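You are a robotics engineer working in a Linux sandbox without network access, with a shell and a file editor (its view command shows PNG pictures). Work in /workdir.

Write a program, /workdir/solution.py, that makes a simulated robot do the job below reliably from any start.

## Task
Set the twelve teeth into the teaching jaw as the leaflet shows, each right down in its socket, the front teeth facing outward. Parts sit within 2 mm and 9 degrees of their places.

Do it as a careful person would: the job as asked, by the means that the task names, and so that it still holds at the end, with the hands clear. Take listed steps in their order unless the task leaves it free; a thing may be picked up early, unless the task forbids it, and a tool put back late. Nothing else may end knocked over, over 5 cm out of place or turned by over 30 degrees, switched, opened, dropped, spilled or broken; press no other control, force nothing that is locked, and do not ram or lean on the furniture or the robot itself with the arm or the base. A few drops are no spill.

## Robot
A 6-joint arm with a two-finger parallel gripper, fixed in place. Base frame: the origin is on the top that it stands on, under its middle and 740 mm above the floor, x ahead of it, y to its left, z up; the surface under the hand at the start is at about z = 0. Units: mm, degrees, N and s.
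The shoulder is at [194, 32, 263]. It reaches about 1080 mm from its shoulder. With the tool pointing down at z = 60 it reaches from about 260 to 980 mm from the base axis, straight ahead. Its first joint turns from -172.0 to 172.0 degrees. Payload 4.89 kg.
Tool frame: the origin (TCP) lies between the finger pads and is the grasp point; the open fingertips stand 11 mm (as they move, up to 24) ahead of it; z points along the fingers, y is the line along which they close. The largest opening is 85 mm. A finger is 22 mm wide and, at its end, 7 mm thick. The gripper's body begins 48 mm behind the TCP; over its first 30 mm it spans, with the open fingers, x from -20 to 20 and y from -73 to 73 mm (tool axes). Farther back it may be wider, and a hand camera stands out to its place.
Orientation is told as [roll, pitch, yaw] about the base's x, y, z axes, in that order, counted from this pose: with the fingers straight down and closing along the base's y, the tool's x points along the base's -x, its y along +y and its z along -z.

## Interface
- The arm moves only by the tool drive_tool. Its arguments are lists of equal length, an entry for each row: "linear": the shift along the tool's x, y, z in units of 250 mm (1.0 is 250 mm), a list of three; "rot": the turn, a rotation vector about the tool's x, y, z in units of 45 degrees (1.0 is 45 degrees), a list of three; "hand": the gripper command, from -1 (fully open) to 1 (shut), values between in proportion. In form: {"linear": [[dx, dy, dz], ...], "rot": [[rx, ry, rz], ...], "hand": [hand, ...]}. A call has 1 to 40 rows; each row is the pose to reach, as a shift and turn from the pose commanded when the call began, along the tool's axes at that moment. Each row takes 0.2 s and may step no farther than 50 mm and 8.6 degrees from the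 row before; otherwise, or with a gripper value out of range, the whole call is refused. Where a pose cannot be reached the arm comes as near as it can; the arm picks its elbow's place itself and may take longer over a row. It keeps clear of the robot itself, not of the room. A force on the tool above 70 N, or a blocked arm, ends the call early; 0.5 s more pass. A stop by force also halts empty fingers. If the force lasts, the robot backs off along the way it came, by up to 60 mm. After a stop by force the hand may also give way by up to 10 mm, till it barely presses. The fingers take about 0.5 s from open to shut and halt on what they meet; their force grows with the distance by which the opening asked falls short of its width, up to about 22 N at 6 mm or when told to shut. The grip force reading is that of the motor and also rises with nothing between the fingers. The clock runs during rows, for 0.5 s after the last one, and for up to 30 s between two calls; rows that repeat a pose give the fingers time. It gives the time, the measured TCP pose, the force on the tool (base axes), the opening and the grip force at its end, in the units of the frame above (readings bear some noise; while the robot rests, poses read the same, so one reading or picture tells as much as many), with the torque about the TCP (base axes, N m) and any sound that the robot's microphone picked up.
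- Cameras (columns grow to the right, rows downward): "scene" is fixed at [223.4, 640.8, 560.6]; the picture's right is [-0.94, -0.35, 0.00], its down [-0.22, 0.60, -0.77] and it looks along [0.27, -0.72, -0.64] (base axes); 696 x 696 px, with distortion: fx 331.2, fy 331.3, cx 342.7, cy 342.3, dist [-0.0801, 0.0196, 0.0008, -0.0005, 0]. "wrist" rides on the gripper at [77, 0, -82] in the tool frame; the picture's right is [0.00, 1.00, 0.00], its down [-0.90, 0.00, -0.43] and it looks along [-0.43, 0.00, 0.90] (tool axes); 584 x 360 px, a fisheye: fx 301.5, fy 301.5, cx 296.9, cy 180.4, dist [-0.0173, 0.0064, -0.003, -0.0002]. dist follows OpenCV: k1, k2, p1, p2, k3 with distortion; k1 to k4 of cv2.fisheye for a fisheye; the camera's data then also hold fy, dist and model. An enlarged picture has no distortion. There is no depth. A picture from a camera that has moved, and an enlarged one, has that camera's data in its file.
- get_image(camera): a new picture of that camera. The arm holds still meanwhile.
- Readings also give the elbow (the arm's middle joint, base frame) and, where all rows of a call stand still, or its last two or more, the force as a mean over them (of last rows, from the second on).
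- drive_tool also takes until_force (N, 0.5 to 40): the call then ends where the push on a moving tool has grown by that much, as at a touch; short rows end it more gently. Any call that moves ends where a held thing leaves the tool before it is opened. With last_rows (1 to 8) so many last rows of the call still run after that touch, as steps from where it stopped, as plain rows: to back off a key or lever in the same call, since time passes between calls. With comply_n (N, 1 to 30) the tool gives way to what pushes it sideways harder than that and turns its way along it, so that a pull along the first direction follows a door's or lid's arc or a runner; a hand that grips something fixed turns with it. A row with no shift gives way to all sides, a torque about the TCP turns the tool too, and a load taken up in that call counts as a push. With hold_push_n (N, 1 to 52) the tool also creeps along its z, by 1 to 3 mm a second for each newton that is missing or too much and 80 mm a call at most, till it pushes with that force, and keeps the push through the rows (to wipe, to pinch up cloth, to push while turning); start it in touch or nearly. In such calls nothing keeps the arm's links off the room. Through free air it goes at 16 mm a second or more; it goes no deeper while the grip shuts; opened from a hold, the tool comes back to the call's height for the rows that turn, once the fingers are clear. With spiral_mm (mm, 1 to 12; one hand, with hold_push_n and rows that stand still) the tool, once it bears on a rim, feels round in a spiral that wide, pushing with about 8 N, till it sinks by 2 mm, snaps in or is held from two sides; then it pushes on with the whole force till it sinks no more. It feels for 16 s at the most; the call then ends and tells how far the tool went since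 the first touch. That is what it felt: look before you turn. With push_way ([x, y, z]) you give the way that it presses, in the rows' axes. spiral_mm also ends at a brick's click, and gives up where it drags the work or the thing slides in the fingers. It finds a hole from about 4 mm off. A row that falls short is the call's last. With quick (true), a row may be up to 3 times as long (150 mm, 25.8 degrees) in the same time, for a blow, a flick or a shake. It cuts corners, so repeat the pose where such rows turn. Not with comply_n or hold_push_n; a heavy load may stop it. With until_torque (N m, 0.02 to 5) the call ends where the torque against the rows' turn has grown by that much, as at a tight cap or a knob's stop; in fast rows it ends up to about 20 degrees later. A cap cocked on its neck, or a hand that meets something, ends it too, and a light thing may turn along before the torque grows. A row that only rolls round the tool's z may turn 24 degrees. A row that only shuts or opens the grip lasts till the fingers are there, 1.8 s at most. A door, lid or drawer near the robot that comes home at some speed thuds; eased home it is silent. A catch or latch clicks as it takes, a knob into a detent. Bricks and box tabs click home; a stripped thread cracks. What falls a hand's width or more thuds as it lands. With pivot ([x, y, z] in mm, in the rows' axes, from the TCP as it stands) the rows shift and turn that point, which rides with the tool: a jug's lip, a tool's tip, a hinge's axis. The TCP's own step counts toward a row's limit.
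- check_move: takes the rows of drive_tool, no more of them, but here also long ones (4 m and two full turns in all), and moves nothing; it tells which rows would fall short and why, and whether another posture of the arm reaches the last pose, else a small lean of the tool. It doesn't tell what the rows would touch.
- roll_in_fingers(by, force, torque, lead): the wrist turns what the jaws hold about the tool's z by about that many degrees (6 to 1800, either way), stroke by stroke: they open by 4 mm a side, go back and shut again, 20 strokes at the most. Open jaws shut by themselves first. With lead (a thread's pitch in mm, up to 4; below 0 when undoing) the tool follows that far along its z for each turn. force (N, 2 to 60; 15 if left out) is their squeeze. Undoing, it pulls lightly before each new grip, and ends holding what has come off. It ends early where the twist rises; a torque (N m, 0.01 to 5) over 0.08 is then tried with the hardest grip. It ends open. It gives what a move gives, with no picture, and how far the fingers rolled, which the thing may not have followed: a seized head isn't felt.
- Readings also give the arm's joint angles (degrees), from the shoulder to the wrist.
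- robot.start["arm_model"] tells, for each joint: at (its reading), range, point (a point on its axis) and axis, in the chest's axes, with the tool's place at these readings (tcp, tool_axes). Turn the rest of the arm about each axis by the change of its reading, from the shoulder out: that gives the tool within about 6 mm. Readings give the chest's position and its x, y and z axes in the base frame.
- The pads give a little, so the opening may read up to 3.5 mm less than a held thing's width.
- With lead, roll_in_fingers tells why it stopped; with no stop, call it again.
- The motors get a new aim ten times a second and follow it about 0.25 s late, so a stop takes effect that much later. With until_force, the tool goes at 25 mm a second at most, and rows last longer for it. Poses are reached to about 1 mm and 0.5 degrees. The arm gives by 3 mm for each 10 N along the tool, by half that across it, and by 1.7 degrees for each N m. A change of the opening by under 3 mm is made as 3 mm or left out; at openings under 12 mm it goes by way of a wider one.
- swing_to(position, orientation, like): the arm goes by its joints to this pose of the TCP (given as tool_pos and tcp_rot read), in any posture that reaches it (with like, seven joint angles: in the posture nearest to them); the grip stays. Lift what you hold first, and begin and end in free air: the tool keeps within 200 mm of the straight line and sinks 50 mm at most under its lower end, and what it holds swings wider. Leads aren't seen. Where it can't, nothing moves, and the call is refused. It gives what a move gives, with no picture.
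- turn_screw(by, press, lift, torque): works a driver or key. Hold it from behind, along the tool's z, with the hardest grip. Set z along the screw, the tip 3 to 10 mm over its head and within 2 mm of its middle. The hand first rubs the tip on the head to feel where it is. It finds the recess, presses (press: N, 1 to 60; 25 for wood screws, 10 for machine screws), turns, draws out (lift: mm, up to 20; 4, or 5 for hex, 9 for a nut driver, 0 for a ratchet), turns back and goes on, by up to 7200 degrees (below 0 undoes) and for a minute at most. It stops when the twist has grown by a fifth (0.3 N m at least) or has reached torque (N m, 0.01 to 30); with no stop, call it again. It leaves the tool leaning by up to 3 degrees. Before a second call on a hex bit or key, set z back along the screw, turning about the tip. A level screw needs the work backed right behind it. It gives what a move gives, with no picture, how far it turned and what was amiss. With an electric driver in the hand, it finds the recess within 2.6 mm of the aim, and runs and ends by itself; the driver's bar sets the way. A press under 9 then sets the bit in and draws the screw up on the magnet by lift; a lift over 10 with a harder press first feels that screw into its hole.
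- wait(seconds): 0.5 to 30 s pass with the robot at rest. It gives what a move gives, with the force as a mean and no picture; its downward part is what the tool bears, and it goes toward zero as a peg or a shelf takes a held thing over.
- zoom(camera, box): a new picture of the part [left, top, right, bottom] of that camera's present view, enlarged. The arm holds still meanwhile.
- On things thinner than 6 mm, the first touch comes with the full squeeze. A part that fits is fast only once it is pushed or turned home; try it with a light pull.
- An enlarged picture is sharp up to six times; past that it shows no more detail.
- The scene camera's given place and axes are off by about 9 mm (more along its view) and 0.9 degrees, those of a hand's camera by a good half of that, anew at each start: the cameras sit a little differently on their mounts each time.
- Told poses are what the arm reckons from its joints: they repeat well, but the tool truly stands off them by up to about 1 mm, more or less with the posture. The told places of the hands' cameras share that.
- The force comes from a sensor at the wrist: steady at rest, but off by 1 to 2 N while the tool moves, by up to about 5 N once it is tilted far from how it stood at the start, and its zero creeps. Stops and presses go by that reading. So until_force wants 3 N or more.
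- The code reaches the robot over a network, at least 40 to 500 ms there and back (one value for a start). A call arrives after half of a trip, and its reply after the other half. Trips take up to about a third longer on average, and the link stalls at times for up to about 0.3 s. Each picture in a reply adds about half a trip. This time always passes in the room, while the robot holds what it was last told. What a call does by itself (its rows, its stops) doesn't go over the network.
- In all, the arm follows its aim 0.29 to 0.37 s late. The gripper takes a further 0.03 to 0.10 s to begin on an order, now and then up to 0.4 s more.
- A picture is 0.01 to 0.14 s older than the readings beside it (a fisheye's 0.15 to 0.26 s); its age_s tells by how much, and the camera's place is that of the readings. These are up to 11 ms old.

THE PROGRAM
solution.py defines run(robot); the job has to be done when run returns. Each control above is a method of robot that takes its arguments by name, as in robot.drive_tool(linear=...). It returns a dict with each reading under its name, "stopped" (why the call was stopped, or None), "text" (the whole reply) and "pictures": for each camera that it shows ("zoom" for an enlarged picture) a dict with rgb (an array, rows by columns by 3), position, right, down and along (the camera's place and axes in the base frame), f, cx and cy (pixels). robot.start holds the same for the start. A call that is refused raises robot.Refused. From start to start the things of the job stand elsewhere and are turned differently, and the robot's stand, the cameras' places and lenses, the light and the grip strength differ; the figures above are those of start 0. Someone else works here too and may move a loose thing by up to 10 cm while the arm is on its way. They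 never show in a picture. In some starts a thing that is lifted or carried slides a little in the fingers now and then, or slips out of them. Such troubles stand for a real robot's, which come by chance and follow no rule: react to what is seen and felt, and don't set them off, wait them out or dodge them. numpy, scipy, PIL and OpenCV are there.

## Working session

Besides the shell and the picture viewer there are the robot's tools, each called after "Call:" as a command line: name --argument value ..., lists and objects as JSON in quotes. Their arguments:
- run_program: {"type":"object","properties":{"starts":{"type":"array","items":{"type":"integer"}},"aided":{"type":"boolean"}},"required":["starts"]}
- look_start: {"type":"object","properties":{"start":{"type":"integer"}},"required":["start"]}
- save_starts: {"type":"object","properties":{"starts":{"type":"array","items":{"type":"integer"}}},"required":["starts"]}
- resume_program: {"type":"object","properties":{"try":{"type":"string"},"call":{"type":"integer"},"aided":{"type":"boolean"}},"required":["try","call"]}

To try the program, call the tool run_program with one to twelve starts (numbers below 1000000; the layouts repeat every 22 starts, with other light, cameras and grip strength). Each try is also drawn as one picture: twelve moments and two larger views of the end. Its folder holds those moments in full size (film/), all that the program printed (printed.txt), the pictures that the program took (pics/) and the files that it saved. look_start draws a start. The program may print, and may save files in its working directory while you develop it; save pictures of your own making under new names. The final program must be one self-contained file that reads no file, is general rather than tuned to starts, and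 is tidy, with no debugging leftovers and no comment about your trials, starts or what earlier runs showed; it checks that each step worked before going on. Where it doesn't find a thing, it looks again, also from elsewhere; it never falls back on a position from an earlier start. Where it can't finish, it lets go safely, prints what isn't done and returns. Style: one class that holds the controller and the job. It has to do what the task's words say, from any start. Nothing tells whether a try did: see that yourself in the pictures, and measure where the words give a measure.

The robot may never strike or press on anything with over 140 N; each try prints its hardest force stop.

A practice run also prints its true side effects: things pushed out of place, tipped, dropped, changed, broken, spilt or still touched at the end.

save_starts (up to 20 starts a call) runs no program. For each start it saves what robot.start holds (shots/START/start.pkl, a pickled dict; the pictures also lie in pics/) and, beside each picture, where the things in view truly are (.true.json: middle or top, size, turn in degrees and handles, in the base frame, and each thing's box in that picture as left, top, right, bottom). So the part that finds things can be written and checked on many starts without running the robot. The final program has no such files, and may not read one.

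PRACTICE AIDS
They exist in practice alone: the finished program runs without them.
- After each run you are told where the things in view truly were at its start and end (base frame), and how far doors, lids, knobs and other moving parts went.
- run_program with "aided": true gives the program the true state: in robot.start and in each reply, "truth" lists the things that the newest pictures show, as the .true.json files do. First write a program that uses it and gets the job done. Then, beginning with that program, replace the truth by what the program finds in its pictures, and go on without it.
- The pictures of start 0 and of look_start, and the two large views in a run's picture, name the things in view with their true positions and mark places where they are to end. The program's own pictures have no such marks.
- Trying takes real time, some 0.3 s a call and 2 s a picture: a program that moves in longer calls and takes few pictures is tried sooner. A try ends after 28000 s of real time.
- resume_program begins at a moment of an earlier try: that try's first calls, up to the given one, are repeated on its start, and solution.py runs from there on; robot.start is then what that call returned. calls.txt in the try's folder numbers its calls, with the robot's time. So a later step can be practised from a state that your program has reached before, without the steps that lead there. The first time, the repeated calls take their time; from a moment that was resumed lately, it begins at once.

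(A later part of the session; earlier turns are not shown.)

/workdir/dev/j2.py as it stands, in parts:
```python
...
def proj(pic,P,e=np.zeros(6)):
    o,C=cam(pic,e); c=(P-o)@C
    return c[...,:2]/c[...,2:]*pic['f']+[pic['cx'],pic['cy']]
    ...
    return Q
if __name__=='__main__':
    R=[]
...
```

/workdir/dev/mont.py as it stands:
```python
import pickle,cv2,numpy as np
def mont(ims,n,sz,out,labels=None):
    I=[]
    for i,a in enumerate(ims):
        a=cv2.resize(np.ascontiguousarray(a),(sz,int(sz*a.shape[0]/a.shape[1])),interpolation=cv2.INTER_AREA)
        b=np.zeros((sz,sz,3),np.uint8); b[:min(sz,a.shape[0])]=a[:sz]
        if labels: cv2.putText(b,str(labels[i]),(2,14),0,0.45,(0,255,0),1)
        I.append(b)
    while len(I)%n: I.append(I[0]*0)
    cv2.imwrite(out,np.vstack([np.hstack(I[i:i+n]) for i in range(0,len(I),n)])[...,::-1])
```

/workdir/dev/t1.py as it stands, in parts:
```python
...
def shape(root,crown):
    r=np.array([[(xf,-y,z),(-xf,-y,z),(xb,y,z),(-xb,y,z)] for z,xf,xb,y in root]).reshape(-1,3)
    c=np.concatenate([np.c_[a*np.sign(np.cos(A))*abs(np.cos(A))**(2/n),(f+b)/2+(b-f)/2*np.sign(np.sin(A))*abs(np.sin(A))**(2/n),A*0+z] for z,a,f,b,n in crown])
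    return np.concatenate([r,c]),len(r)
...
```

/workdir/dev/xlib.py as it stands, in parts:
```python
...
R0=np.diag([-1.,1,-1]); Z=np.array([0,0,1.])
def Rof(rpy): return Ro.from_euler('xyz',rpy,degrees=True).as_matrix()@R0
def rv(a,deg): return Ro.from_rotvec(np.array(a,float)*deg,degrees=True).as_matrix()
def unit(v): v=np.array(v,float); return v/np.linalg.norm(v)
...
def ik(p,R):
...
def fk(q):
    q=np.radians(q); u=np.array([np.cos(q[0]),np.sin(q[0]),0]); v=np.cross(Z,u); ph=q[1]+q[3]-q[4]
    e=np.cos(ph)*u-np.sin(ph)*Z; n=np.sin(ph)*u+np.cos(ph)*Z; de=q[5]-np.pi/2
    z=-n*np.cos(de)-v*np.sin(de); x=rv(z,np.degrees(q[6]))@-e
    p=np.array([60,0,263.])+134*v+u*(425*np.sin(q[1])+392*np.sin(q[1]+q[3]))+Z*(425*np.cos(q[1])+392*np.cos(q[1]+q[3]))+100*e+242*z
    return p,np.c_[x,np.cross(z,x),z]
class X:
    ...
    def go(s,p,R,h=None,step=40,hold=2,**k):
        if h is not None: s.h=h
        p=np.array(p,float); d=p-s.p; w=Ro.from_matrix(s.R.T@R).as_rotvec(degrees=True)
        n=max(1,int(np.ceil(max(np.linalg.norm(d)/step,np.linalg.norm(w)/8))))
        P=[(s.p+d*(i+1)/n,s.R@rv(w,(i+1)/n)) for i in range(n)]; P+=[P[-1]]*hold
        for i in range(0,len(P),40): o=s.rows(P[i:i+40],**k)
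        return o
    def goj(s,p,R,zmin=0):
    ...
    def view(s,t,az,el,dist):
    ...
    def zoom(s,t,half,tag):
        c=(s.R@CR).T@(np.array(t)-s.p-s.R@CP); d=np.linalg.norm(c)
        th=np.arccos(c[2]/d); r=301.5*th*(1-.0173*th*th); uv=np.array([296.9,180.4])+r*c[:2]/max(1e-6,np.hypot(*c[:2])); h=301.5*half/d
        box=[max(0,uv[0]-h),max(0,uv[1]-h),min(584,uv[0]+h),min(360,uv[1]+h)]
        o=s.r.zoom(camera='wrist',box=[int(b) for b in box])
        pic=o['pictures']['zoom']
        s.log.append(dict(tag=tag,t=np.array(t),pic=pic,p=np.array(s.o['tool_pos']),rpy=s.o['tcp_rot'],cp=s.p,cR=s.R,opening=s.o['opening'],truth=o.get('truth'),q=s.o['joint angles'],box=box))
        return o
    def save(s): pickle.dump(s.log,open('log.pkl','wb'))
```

View /workdir/m1.png

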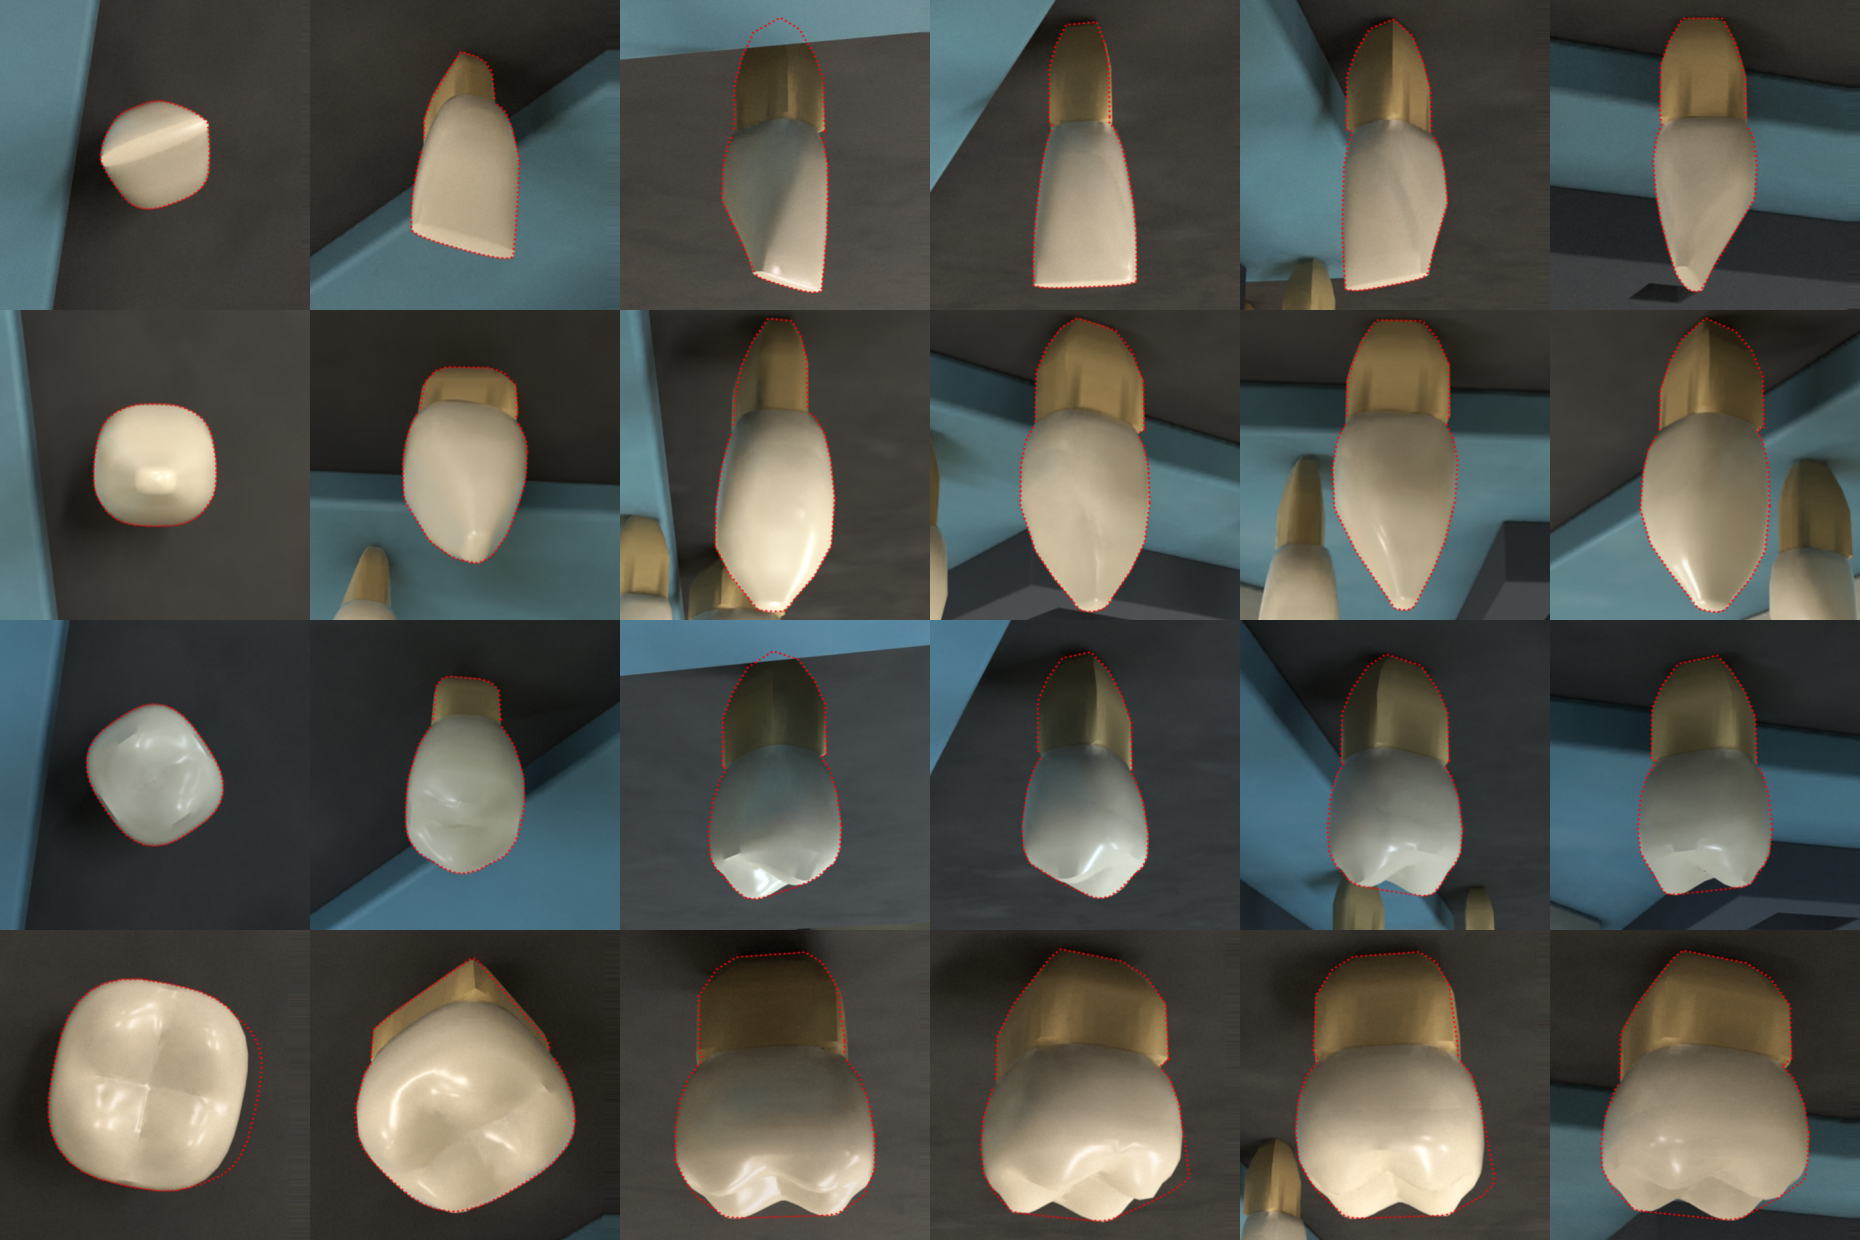

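```bash
cd /workdir
python3 - <<'E'
import pickle,numpy as np,json,cv2,sys
sys.path.insert(0,'dev')
from xlib import *
for s in range(22):
    d=pickle.load(open(f'shots/{s}/start.pkl','rb')); a=d['arm_model']
    th={}
    for c in ('scene','wrist'):
        for t in json.load(open(f'shots/{s}/pics/000_{c}.true.json'))['things']: th[(t['name'],tuple(t['centre']))]=t
    T=[t for t in th.values() if t['name'].startswith('model')]
    r=sorted((round(np.hypot(t['centre'][0]-60,t['centre'][1])),t['name'][5:8],t['tilt']) for t in T)
    print(s,a['point'][0],d['chest position'],np.round(fk(a['at'])[0]-d['tool_pos'],1),r[:3],r[-1])
ims=[cv2.imread(f'shots/{s}/pics/000_scene.png') for s in (3,18,8,19,17,5)]
cv2.imwrite('m1.png',np.vstack([np.hstack(ims[:3]),np.hstack(ims[3:])]))
E
```

```text
0 [60.0, 0.0, 0.0] [0.0, -0.1, 263.0] [-0.  -0.   0.1] [(255, ' ca', 0), (258, ' pr', 81), (382, ' ca', 81)] (898, ' in', 0)
1 [60.0, 0.0, 0.0] [0.1, -0.1, 263.0] [-0.1  0.  -0.2] [(228, ' pr', 0), (279, ' pr', 0), (293, ' ca', 0)] (862, ' in', 0)
2 [60.0, 0.0, 0.0] [0.1, -0.1, 263.1] [-0.3  0.1  0.1] [(295, ' mo', 0), (306, ' pr', 0), (364, ' ca', 0)] (887, ' in', 0)
3 [60.0, 0.0, 0.0] [-0.1, 0.1, 263.0] [-0.2 -0.2  0.2] [(140, ' mo', 82), (257, ' pr', 0), (290, ' in', 0)] (874, ' ca', 0)
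4 [60.0, 0.0, 0.0] [-0.1, -0.1, 262.8] [0.1 0.  0.2] [(238, ' pr', 0), (280, ' ca', 0), (368, ' mo', 82)] (851, ' pr', 0)
5 [60.0, 0.0, 0.0] [0.0, 0.0, 263.0] [-0.1 -0.1  0.1] [(254, ' in', 94), (305, ' pr', 0), (337, ' in', 85)] (898, ' pr', 0)
6 [60.0, 0.0, 0.0] [0.2, 0.0, 262.9] [ 0.   0.1 -0. ] [(288, ' pr', 80), (329, ' in', 0), (370, ' in', 0)] (892, ' ca', 0)
7 [60.0, 0.0, 0.0] [-0.1, 0.0, 263.0] [-0.  -0.1 -0.1] [(316, ' pr', 0), (364, ' ca', 0), (420, ' ca', 0)] (885, ' mo', 82)
8 [60.0, 0.0, 0.0] [-0.1, -0.1, 263.0] [0.1 0.2 0.1] [(176, ' in', 0), (221, ' mo', 0), (275, ' in', 0)] (841, ' ca', 0)
9 [60.0, 0.0, 0.0] [-1.4, 1.5, 263.2] [ 1.4 -1.2 -0.1] [(231, ' mo', 0), (299, ' in', 0), (316, ' pr', 0)] (866, ' ca', 94)
10 [60.0, 0.0, 0.0] [-0.2, -0.3, 263.1] [ 0.1 -0.1  0.1] [(257, ' in', 0), (300, ' pr', 0), (307, ' mo', 82)] (854, ' mo', 0)
11 [60.0, 0.0, 0.0] [0.1, 0.0, 263.0] [0.  0.1 0. ] [(274, ' pr', 0), (299, ' ca', 0), (321, ' mo', 82)] (870, ' in', 0)
12 [60.0, 0.0, 0.0] [0.0, 0.1, 262.9] [ 0.2 -0.   0. ] [(233, ' pr', 81), (292, ' in', 0), (353, ' in', 0)] (896, ' pr', 0)
13 [60.0, 0.0, 0.0] [-0.1, -0.1, 263.2] [-0.2  0.  -0.1] [(269, ' pr', 104), (307, ' pr', 0), (358, ' ca', 0)] (878, ' mo', 0)
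14 [60.0, 0.0, 0.0] [0.0, -0.1, 263.1] [0.2 0.  0. ] [(243, ' ca', 0), (287, ' mo', 0), (361, ' ca', 0)] (880, ' mo', 179)
15 [60.0, 0.0, 0.0] [0.2, -0.1, 263.0] [-0.1 -0.2  0.1] [(259, ' ca', 0), (295, ' mo', 0), (302, ' pr', 0)] (863, ' in', 0)
16 [60.0, 0.0, 0.0] [-0.0, -0.0, 262.9] [ 0.1 -0.   0. ] [(353, ' pr', 0), (358, ' mo', 0), (419, ' pr', 0)] (874, ' in', 0)
17 [60.0, 0.0, 0.0] [0.1, -0.0, 263.0] [-0.3 -0.1  0. ] [(193, ' ca', 0), (288, ' pr', 0), (317, ' pr', 0)] (919, ' pr', 80)
18 [60.0, 0.0, 0.0] [-0.3, 0.1, 262.9] [ 0.1 -0.  -0.1] [(199, ' in', 0), (273, ' in', 0), (350, ' pr', 0)] (872, ' mo', 79)
19 [60.0, 0.0, 0.0] [-0.2, 0.1, 263.0] [-0.1 -0.1 -0.1] [(180, ' pr', 0), (226, ' ca', 0), (278, ' pr', 0)] (900, ' in', 0)
20 [60.0, 0.0, 0.0] [0.2, 0.1, 262.9] [ 0.1 -0.1  0. ] [(306, ' mo', 0), (330, ' pr', 0), (362, ' ca', 0)] (914, ' pr', 0)
21 [60.0, 0.0, 0.0] [0.1, 0.1, 263.1] [0.  0.  0.1] [(304, ' ca', 0), (327, ' pr', 0), (388, ' mo', 79)] (864, ' in', 0)
```

View /workdir/m1.png

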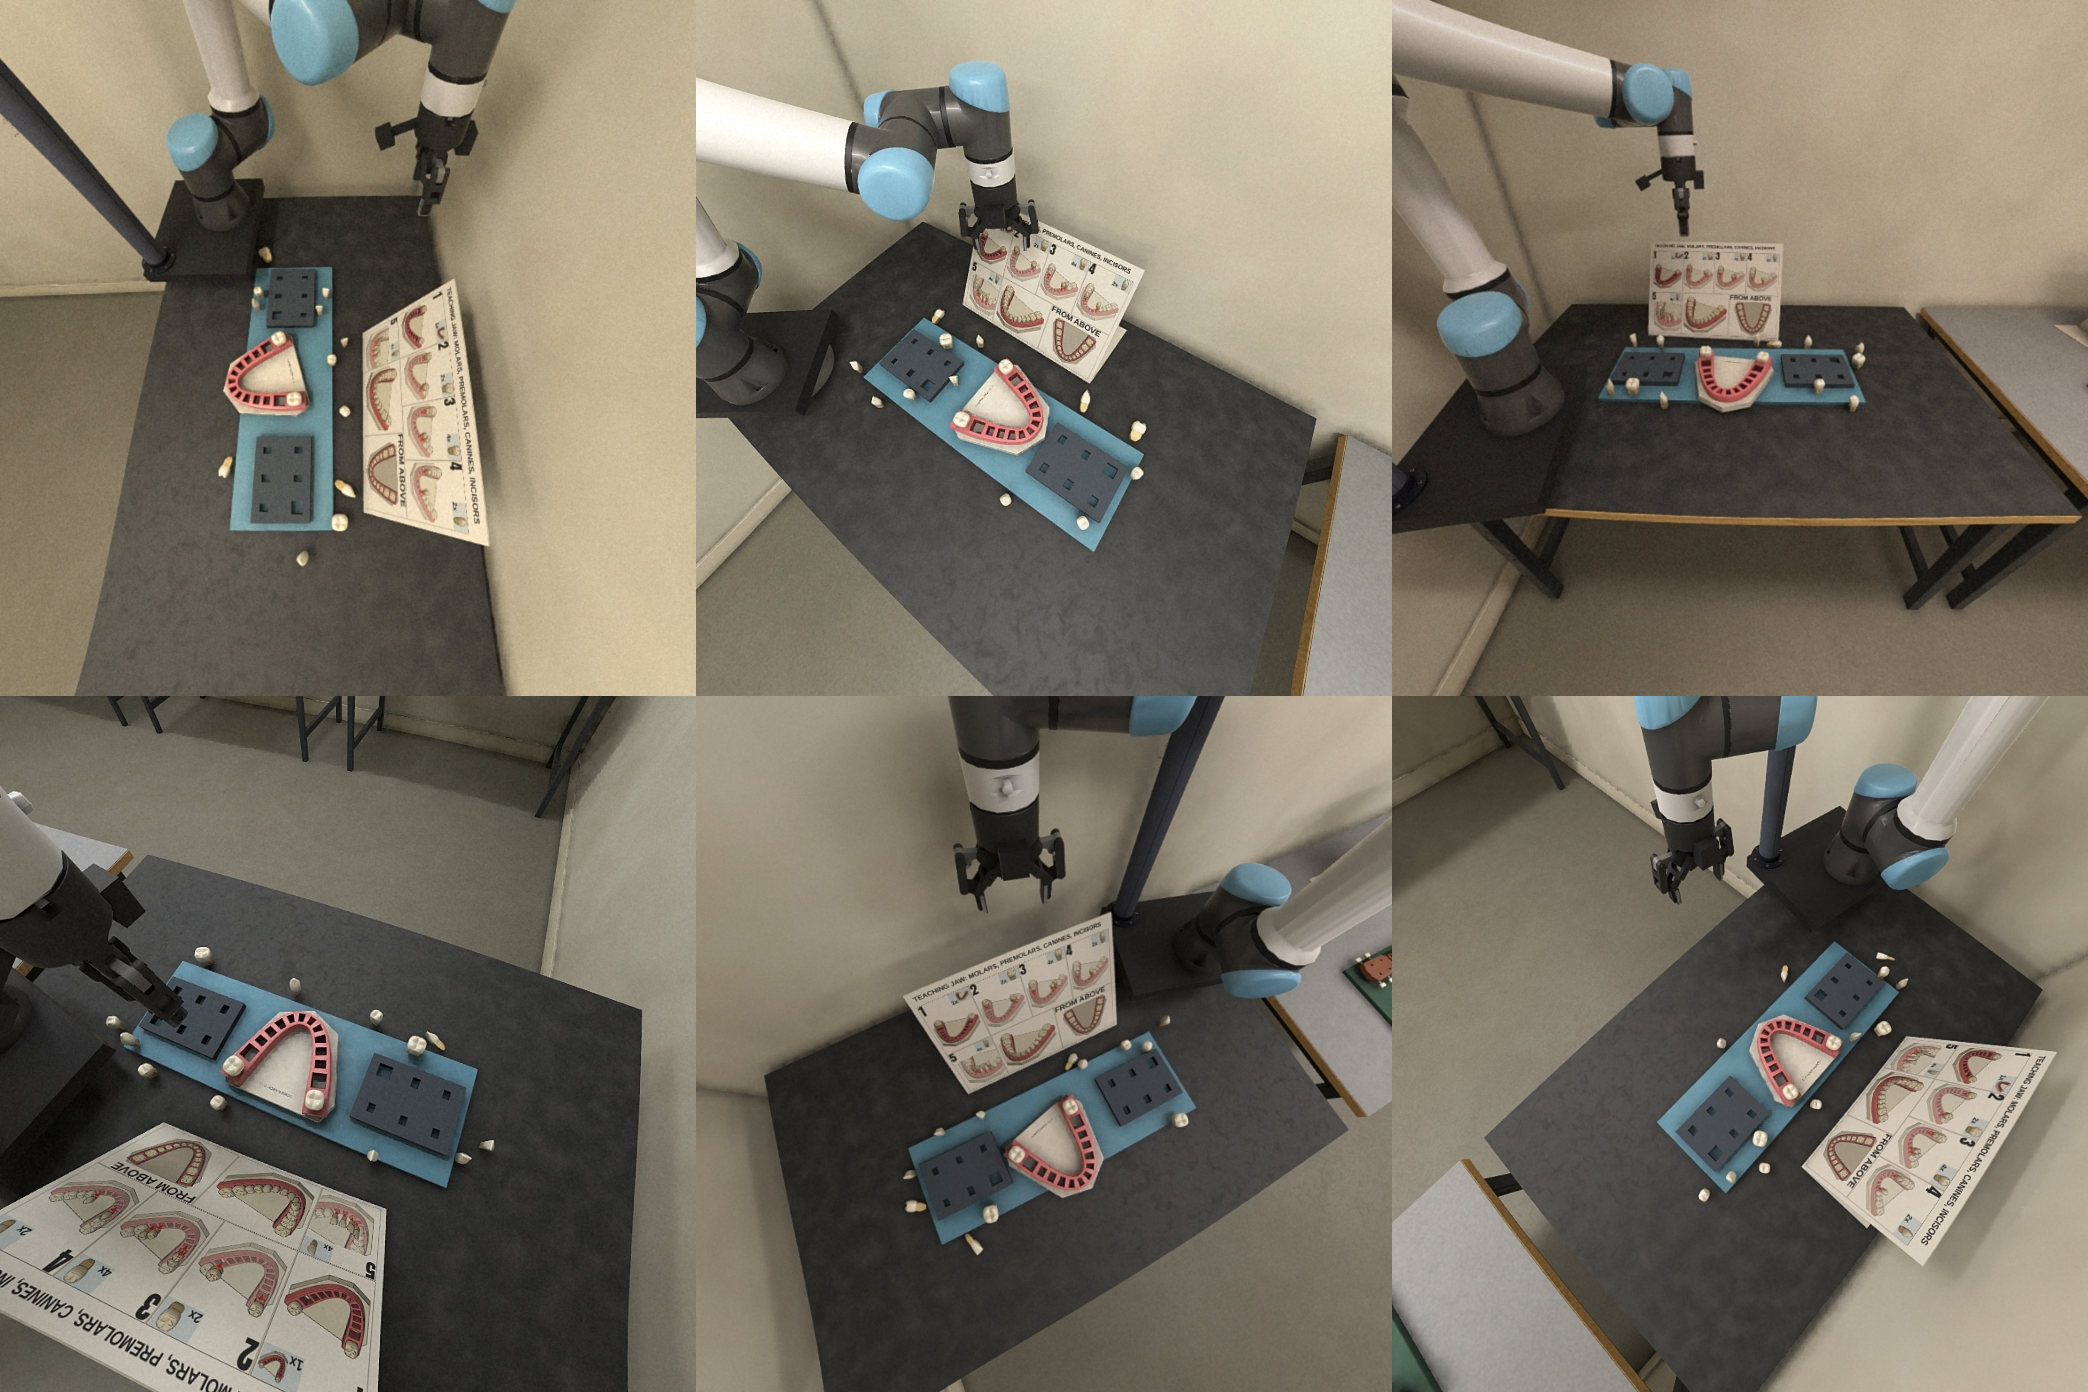

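```bash
cd /workdir; cat > dev/e2.py <<'E'
def run(robot):
    x=X(robot)
    T=robot.start['truth']; sc=robot.start['pictures']['scene']
    jaw=[t for t in T if t['name']=='teaching jaw'][0]; c=np.array(jaw['centre'])
    def szoom(t,half,tag):
        cc=np.array([sc['right'],sc['down'],sc['along']])@(t-sc['position']); uv=cc[:2]/cc[2]*sc['f']+[sc['cx'],sc['cy']]; h=half*sc['f']/cc[2]
        o=robot.zoom(camera='scene',box=[int(np.clip(v,0,696)) for v in (uv[0]-h,uv[1]-h,uv[0]+h,uv[1]+h)])
        x.log.append(dict(tag=tag,pic=o['pictures']['zoom'],p=np.array(x.o['tool_pos']),rpy=x.o['tcp_rot'],opening=x.o['opening'],q=x.o['joint angles']))
    try:
        for az,el,d in [(-30,25,260),(-90,5,260),(-90,40,260),(-150,25,260),(30,20,280)]:
            if x.view(c,az,el,d): x.zoom(c,115,('jaw',az,el))
        B=rv(Z,-176); b=np.array([534,-179,28.])
        for sx in (-1,1):
            t=b+B@[sx*220,0,0]
            for az,el in ((-90,8),(-10,25)):
                if x.view(t,az,el,260): x.zoom(t,125,('hold',az,el))
        for t,az,el in (((556,-493,133),-86,60),((556,-493,133),-50,55),((150,-100,60),-140,40),((150,100,60),140,40)):
            if x.view(t,az,el,430): x.zoom(t,240,('big',az,el))
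        p=np.array([420,-120,400.]); d=unit(p+[0,0,60]-sc['position']); z=unit(-Z-d*(-Z@d))
        for nm,y,hs in (('xz',d,(-1,)),('yz',np.cross(z,d),(-1,0,.5,1))):
            R=np.c_[np.cross(y,z),y,z]
            if abs(ik(p,R)[6])>130: R=R@rv(Z,180)
            x.goj(p,R)
            for h in hs:
                x.go(p,R,h=h,hold=5); szoom(p-z*70,130,(nm,h))
        x.goj(np.array([450,50,150.]),R0)
        for h in (1,.6,.5,.2,0,-.5,-1):
            x.go([450,50,30],R0,h=h,hold=4)
            o=x.go([450,50,0],R0,step=1,until_force=4); print(h,o['opening'],o['tool_pos'],o['ft_force'],o['time_s'])
        print(o['text'])
        o=x.go(x.p,x.R); print(o['text'][:200])
        x.go([450,50,130],R0)
    finally: x.save()
E
cat dev/xlib.py dev/e2.py > solution.py
```

```text
(no output)
```

Call:
run_program --starts '[16]' --aided true

```text
start 16: the program ran to its end; ended at 105 s after 55 calls; force stops 0; side effects: none; picture: runs/006_start16/film.png
truly, at the start (base frame, mm): teaching jaw middle [526.0, -104.0, 43.0], turned 178.0 degrees; model incisor middle [906.0, -219.0, 24.0], turned -15.0 degrees; model incisor middle [788.0, -248.0, 36.0], turned 84.0 degrees; model incisor middle [688.0, -23.0, 6.0], turned -112.0 degrees; model incisor middle [789.0, -45.0, 24.0], turned -112.0 degrees; model canine middle [506.0, -348.0, 27.0], turned 59.0 degrees; model canine middle [561.0, -264.0, 39.0], turned -132.0 degrees; model premolar middle [606.0, -295.0, 22.0], turned 16.0 degrees; model premolar middle [673.0, -246.0, 34.0], turned 99.0 degrees; model premolar middle [331.0, -319.0, 22.0], turned 62.0 degrees; model premolar middle [169.0, -336.0, 22.0], turned 73.0 degrees; model molar middle [856.0, -72.0, 34.0],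 turned -129.0 degrees; model molar middle [251.0, -303.0, 34.0], turned -100.0 degrees; tooth board middle [534.0, -179.0, 14.0], turned -176.0 degrees; leaflet middle [556.0, -493.0, 133.0], turned -176.0 degrees
truly, at the end (base frame, mm): teaching jaw middle [526.0, -104.0, 43.0], turned 178.0 degrees; model incisor middle [906.0, -219.0, 24.0], turned -15.0 degrees; model incisor middle [788.0, -248.0, 36.0], turned 84.0 degrees; model incisor middle [688.0, -23.0, 6.0], turned -112.0 degrees; model incisor middle [789.0, -45.0, 24.0], turned -112.0 degrees; model canine middle [506.0, -348.0, 27.0], turned 59.0 degrees; model canine middle [561.0, -264.0, 39.0], turned -132.0 degrees; model premolar middle [606.0, -295.0, 22.0], turned 16.0 degrees; model premolar middle [673.0, -246.0, 34.0], turned 99.0 degrees; model premolar middle [331.0, -319.0, 22.0], turned 62.0 degrees; model premolar middle [169.0, -336.0, 22.0], turned 73.0 degrees; model molar middle [856.0, -72.0, 34.0], turned -129.0 degrees; model molar middle [251.0, -303.0, 34.0], turned -100.0 degrees; tooth board middle [534.0, -179.0, 14.0], turned -176.0 degrees
skip 140 40 [ -39.89428261  -34.57001729    0.          128.11977009   79.01977649
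   89.97347691 -179.89766383]
STOP stopped in row 9: the force on the tool changed by as much as was asked; the commanded pose now lies on the row's line, as far along as the tool got
1 0.0 [449.6, 50.3, 24.0] [0.5, -0.3, 0.8] 73.5
STOP stopped in row 8: the force on the tool changed by as much as was asked; the commanded pose now lies on the row's line, as far along as the tool got
0.6 16.8 [450.3, 50.0, 23.8] [0.4, -0.2, 0.5] 77.4
STOP stopped in row 9: the force on the tool changed by as much as was asked; the commanded pose now lies on the row's line, as far along as the tool got
0.5 20.6 [449.9, 50.0, 24.0] [0.3, -0.2, 0.1] 81.4
STOP stopped in row 9: the force on the tool changed by as much as was asked; the commanded pose now lies on the row's line, as far along as the tool got
0.2 33.9 [450.0, 50.4, 23.2] [0.2, -0.1, 0.5] 85.6
STOP stopped in row 10: the force on the tool changed by as much as was asked; the commanded pose now lies on the row's line, as far along as the tool got
0 42.7 [449.7, 49.6, 22.1] [0.8, 0.0, 0.7] 90.0
STOP stopped in row 14: the force on the tool changed by as much as was asked; the commanded pose now lies on the row's line, as far along as the tool got
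-0.5 64.0 [450.3, 49.7, 17.6] [0.3, 0.0, 0.9] 95.2
STOP stopped in row 22: the force on the tool changed by as much as was asked; the commanded pose now lies on the row's line, as far along as the tool got
-1 85.0 [450.5, 50.3, 10.9] [0.2, 0.2, 0.9] 101.8
time_s: 101.8
tool_pos: [450.5, 50.3, 10.9]
tcp_rot: [0.0, 0.0, 0.0]
ft_force: [0.2, 0.2, 0.9]
ft_torque: [-0.03, 0.04, 0.0]
opening: 85.0
grasp_force: 0.2
joint angles: [-12.6, 27.9, 0.0, 141.6, 169.6, 90.0, -12.6]
elbow: [256.3, -37.1, 638.0]
joints allow a turn about the tool's z of: [180.0, -160.0]
chest position: [-0.0, -0.0, 262.9]
chest axes: [[1.0, 0.0, 0.0], [0.0, 1.0, 0.0], [0.0, 0.0, 1.0]]
stopped in row 22: the force on the tool changed by as much as was asked; the commanded pose now lies on the row's line, as far along as the tool got
time_s: 103.2
tool_pos: [450.5, 50.3, 10.9]
tcp_rot: [0.0, 0.0, 0.1]
ft_force: [0.5, 0.0, 0.5]
mean force: [0.43, -0.01, 0.63]
ft_torque: [-0.02, 0.07, 0.0]
opening: 85.0
grasp_force: 0.3
joint angles
```

```bash
cd /workdir; cat > dev/g1.py <<'E'
import sys; sys.path.insert(0,'dev')
from j2 import *
L=pickle.load(open('runs/006_start16/log.pkl','rb'))
def grid(im,x0,y0,res,step,flip=False):
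    im=np.clip(255*(im/255.)**.6,0,255).astype(np.uint8); ov=im.copy()
    for v in np.arange(np.ceil(x0/step)*step,x0+im.shape[1]*res,step):
        u=int((v-x0)/res); cv2.line(ov,(u,0),(u,2000),(255,255,0),1); cv2.putText(im,f'{v:.0f}',(u+1,10),0,.35,(255,0,0),1)
    for v in np.arange(np.ceil(y0/step)*step,y0+im.shape[0]*res,step):
        u=int((v-y0)/res); cv2.line(ov,(0,u),(2000,u),(255,255,0),1); cv2.putText(im,f'{v:.0f}',(1,u-1),0,.35,(255,0,0),1)
    return cv2.addWeighted(im,.75,ov,.25,0)
if __name__=='__main__':
  ims=[]
  for l in L:
    if l['tag'][0] in('xz','yz'):
        R=Rof(l['rpy']); a,b=np.meshgrid(np.arange(-120,120,.4),np.arange(-200,40,.4))
        P=l['p']+a[...,None]*R[:,0 if l['tag'][0]=='xz' else 1]+b[...,None]*R[:,2]
        uv=proj(l['pic'],P).astype(np.float32); ims.append(grid(cv2.remap(l['pic']['rgb'],uv[...,0],uv[...,1],1),-120,-200,.4,20)); print(l['tag'],l['opening'])
  mont(ims,3,600,'m1.png')
  mont([l['pic']['rgb'] for l in L if l['tag'][0] in('hold','big')],4,480,'m2.png')
E
python3 dev/g1.py
```

```text
('xz', -1) 85.0
('yz', -1) 85.0
('yz', 0) 43.0
('yz', 0.5) 21.3
('yz', 1) 0.0
```

View /workdir/m1.png

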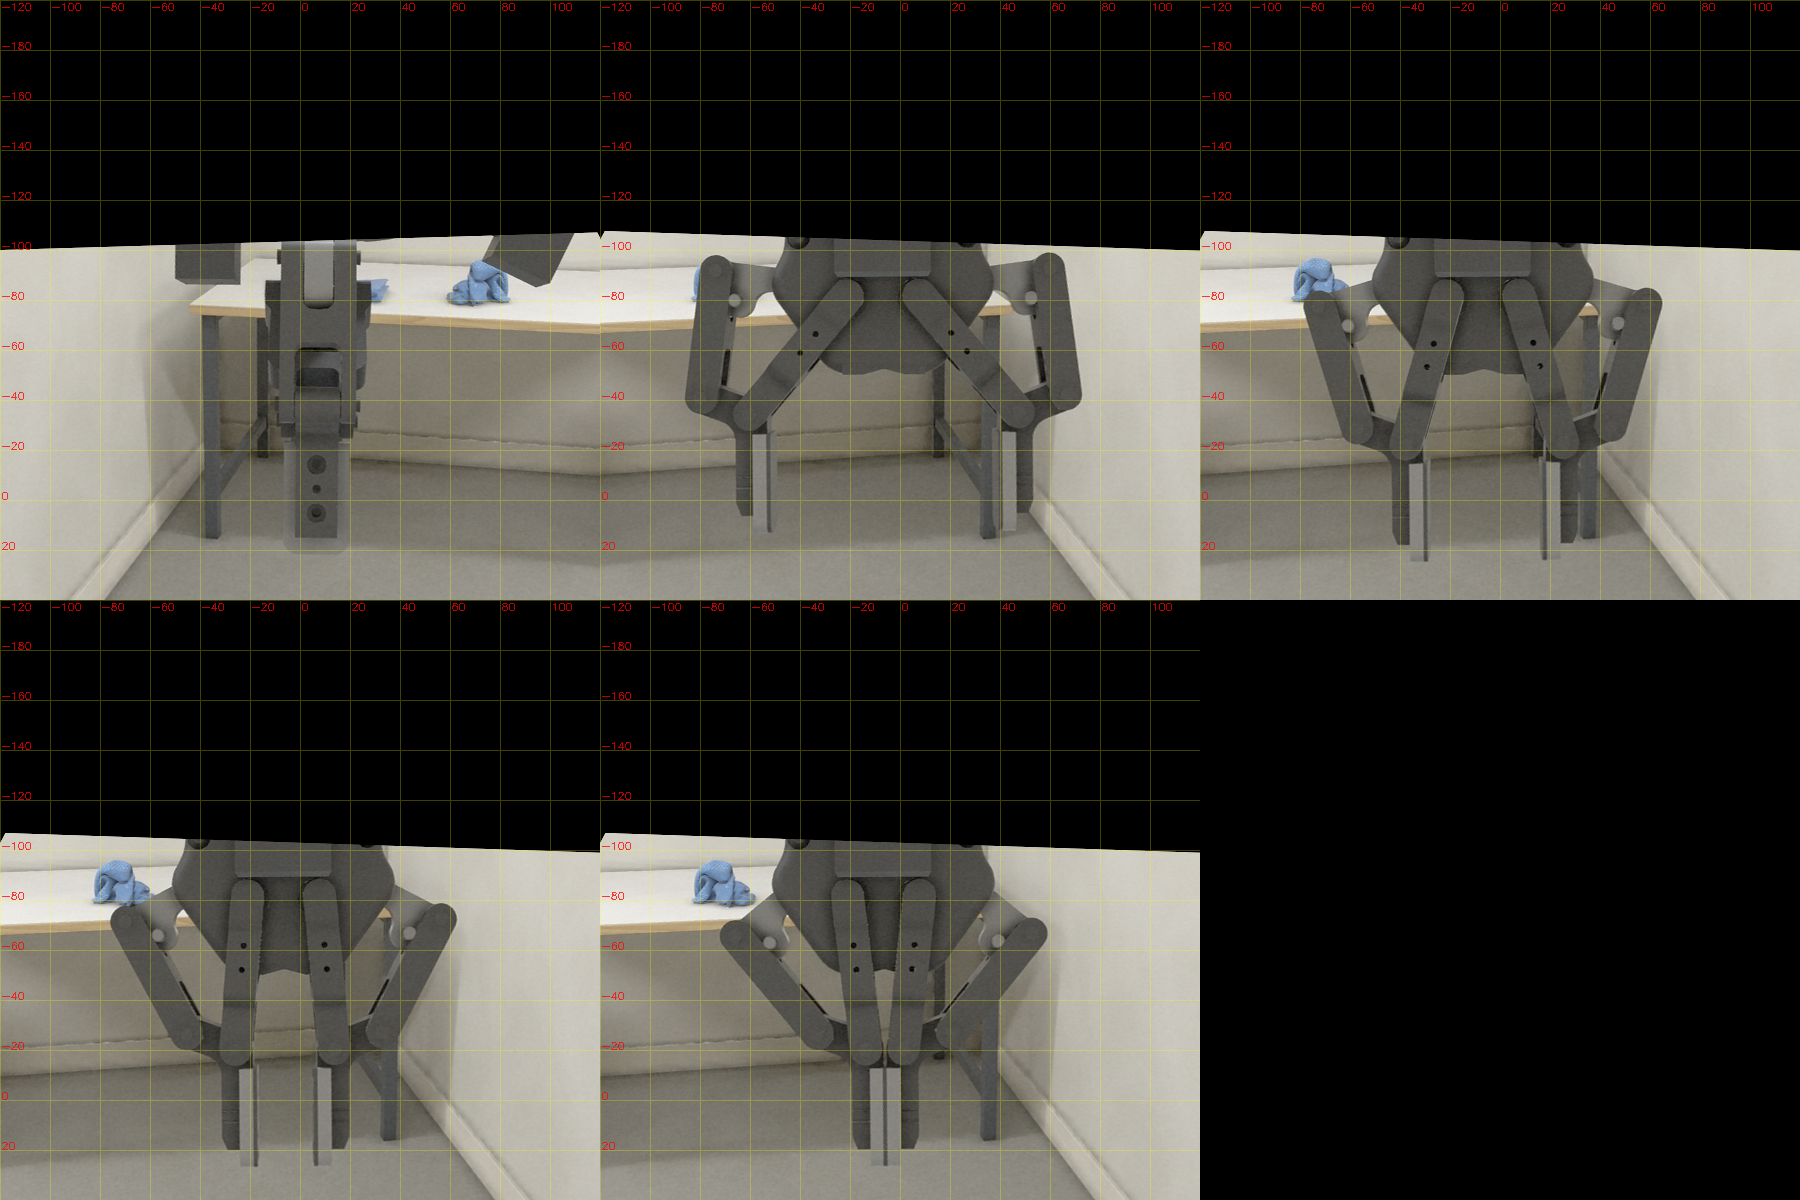

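View /workdir/m2.png

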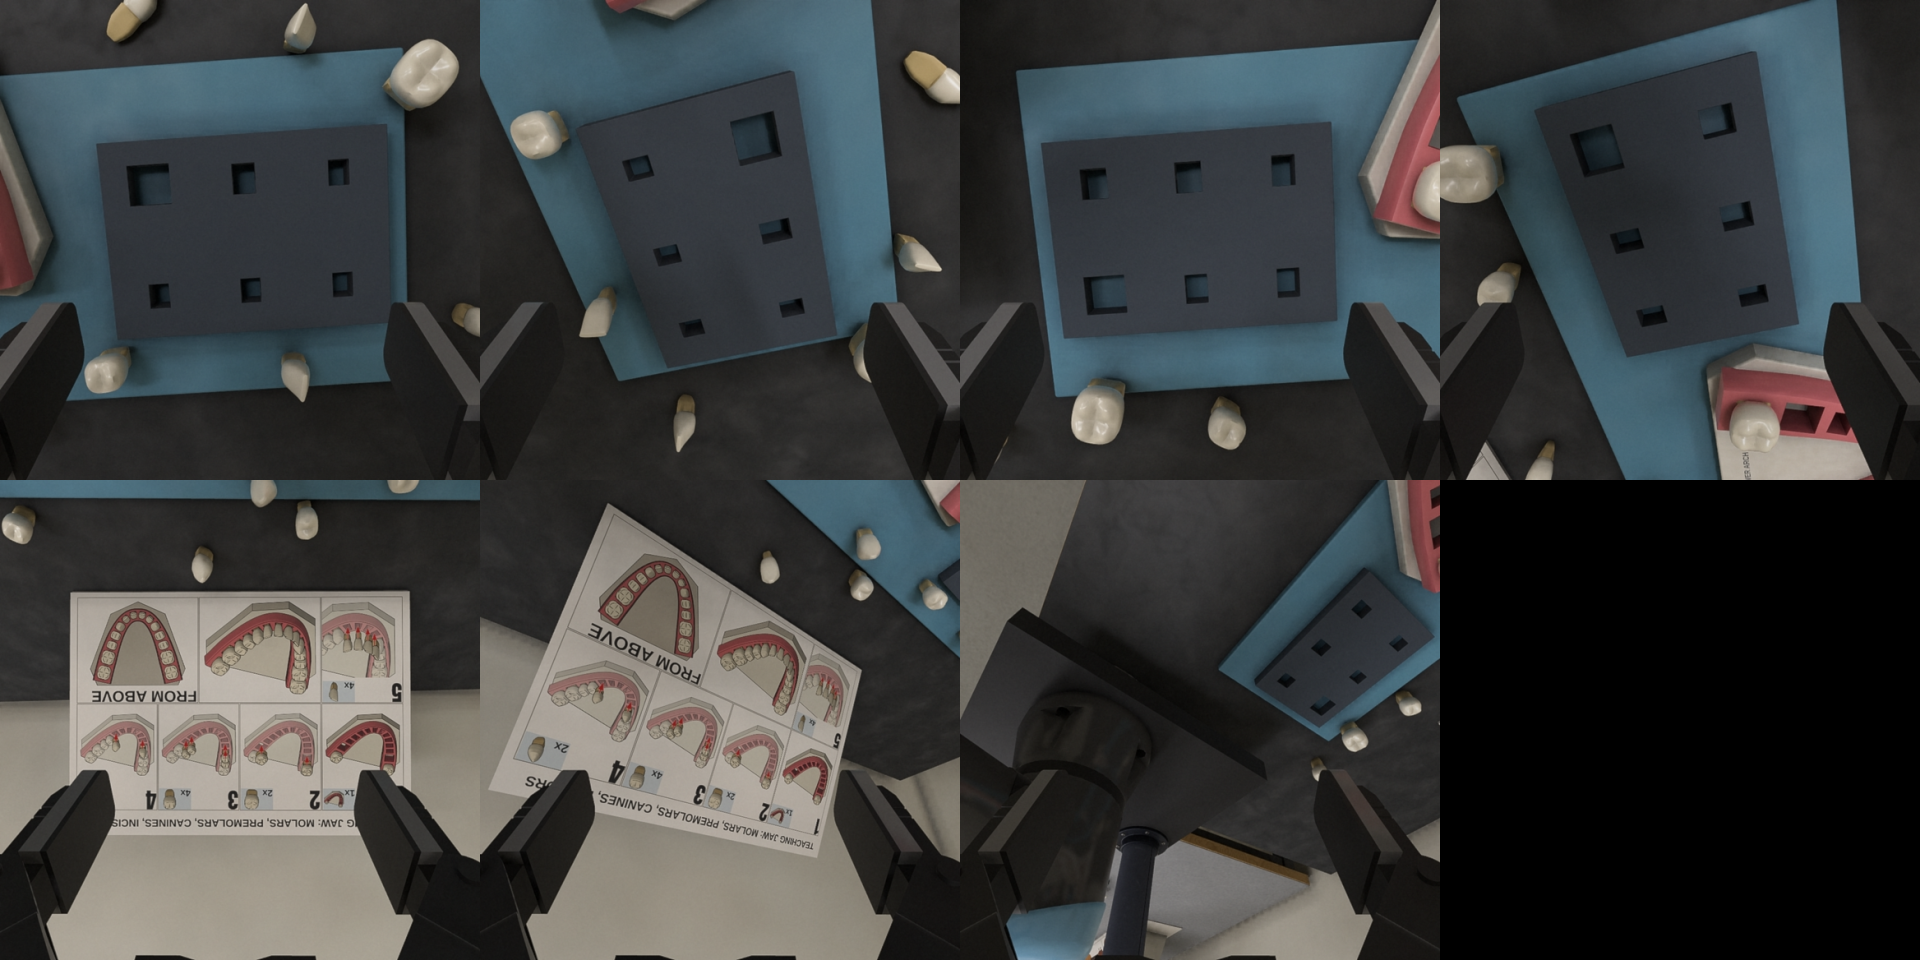

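```bash
cd /workdir; cat > dev/g2.py <<'E'
import sys,json; sys.path.insert(0,'dev')
from g1 import *
def projd(pic,P):
    c=(P-pic['position'])@np.c_[pic['right'],pic['down'],pic['along']]
    x=c[...,0]/c[...,2];y=c[...,1]/c[...,2];k=pic['dist'];r=x*x+y*y;s=1+k[0]*r+k[1]*r*r
    return np.stack([(x*s+2*k[2]*x*y+k[3]*(r+2*x*x))*pic['f']+pic['cx'],(y*s+k[2]*(r+2*y*y)+2*k[3]*x*y)*pic['fy']+pic['cy']],-1).astype(np.float32)
def things(s):
    th={}
    for c in ('scene','wrist'):
        for t in json.load(open(f'shots/{s}/pics/000_{c}.true.json'))['things']: th[(t['name'],tuple(t['centre']))]=t
    return list(th.values())
if __name__=='__main__':
  ims=[];im2=[]
  for s in (1,5,6,12,14,16,18,19,9):
    pic=pickle.load(open(f'shots/{s}/start.pkl','rb'))['pictures']['scene']; T=things(s)
    b=[t for t in T if t['name']=='tooth board'][0]
    a,c=np.meshgrid(np.arange(-340,340,1.2),np.arange(-120,120,1.2))
    uv=projd(pic,np.stack([a,c,a*0+14],-1)@rv(Z,b['yaw']).T+b['centre']); ims.append(np.uint8(255*(cv2.remap(pic['rgb'],uv[...,0],uv[...,1],1)/255)**.6))
  for s in (3,5,17):
    pic=pickle.load(open(f'shots/{s}/start.pkl','rb'))['pictures']['scene']
    a,c=np.meshgrid(np.arange(-280,286.5,1),np.arange(-280,280,1))
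    uv=projd(pic,np.stack([a,c,a*0+100],-1)); im2.append(grid(cv2.remap(pic['rgb'],uv[...,0],uv[...,1],1),-280,-280,1,50))
  cv2.imwrite('m1.png',np.vstack([np.hstack(ims[i:i+3]) for i in (0,3,6)]+[np.hstack(im2)])[...,::-1])
  for s in range(22):
    T=things(s); b=[t for t in T if t['name']=='tooth board']; l=[t for t in T if t['name']=='leaflet']
    if b and l: print(s,np.round(rv(Z,-b[0]['yaw'])@(np.array(l[0]['centre'])-b[0]['centre'])),l[0]['yaw']-b[0]['yaw'])
  allp=[]
  for s in range(22):
    T=things(s); b=[t for t in T if t['name']=='tooth board']
    if b: allp+=[rv(Z,-b[0]['yaw'])@(np.array(t['centre'])-b[0]['centre']) for t in T if t['name'][:5]=='model']
  print(np.min(allp,0),np.max(allp,0))
E
python3 dev/g2.py
```

```text
2 [ -0. 293. 119.] 0.0
6 [-130.  301.  119.] 2.0
7 [  3. 254. 119.] 1.0
8 [-62. 273. 119.] -4.0
9 [-87. 303. 119.] -5.0
12 [-43. 308. 119.] 2.0
13 [ -9. 268. 119.] -3.0
14 [ 30. 296. 119.] 1.0
16 [ -0. 315. 119.] 0.0
18 [-59. 295. 119.] -2.0
19 [-46. 284. 119.] 4.0
[-404.70681189 -172.1435379    -8.        ] [381.62387243 207.8541755   25.        ]
```

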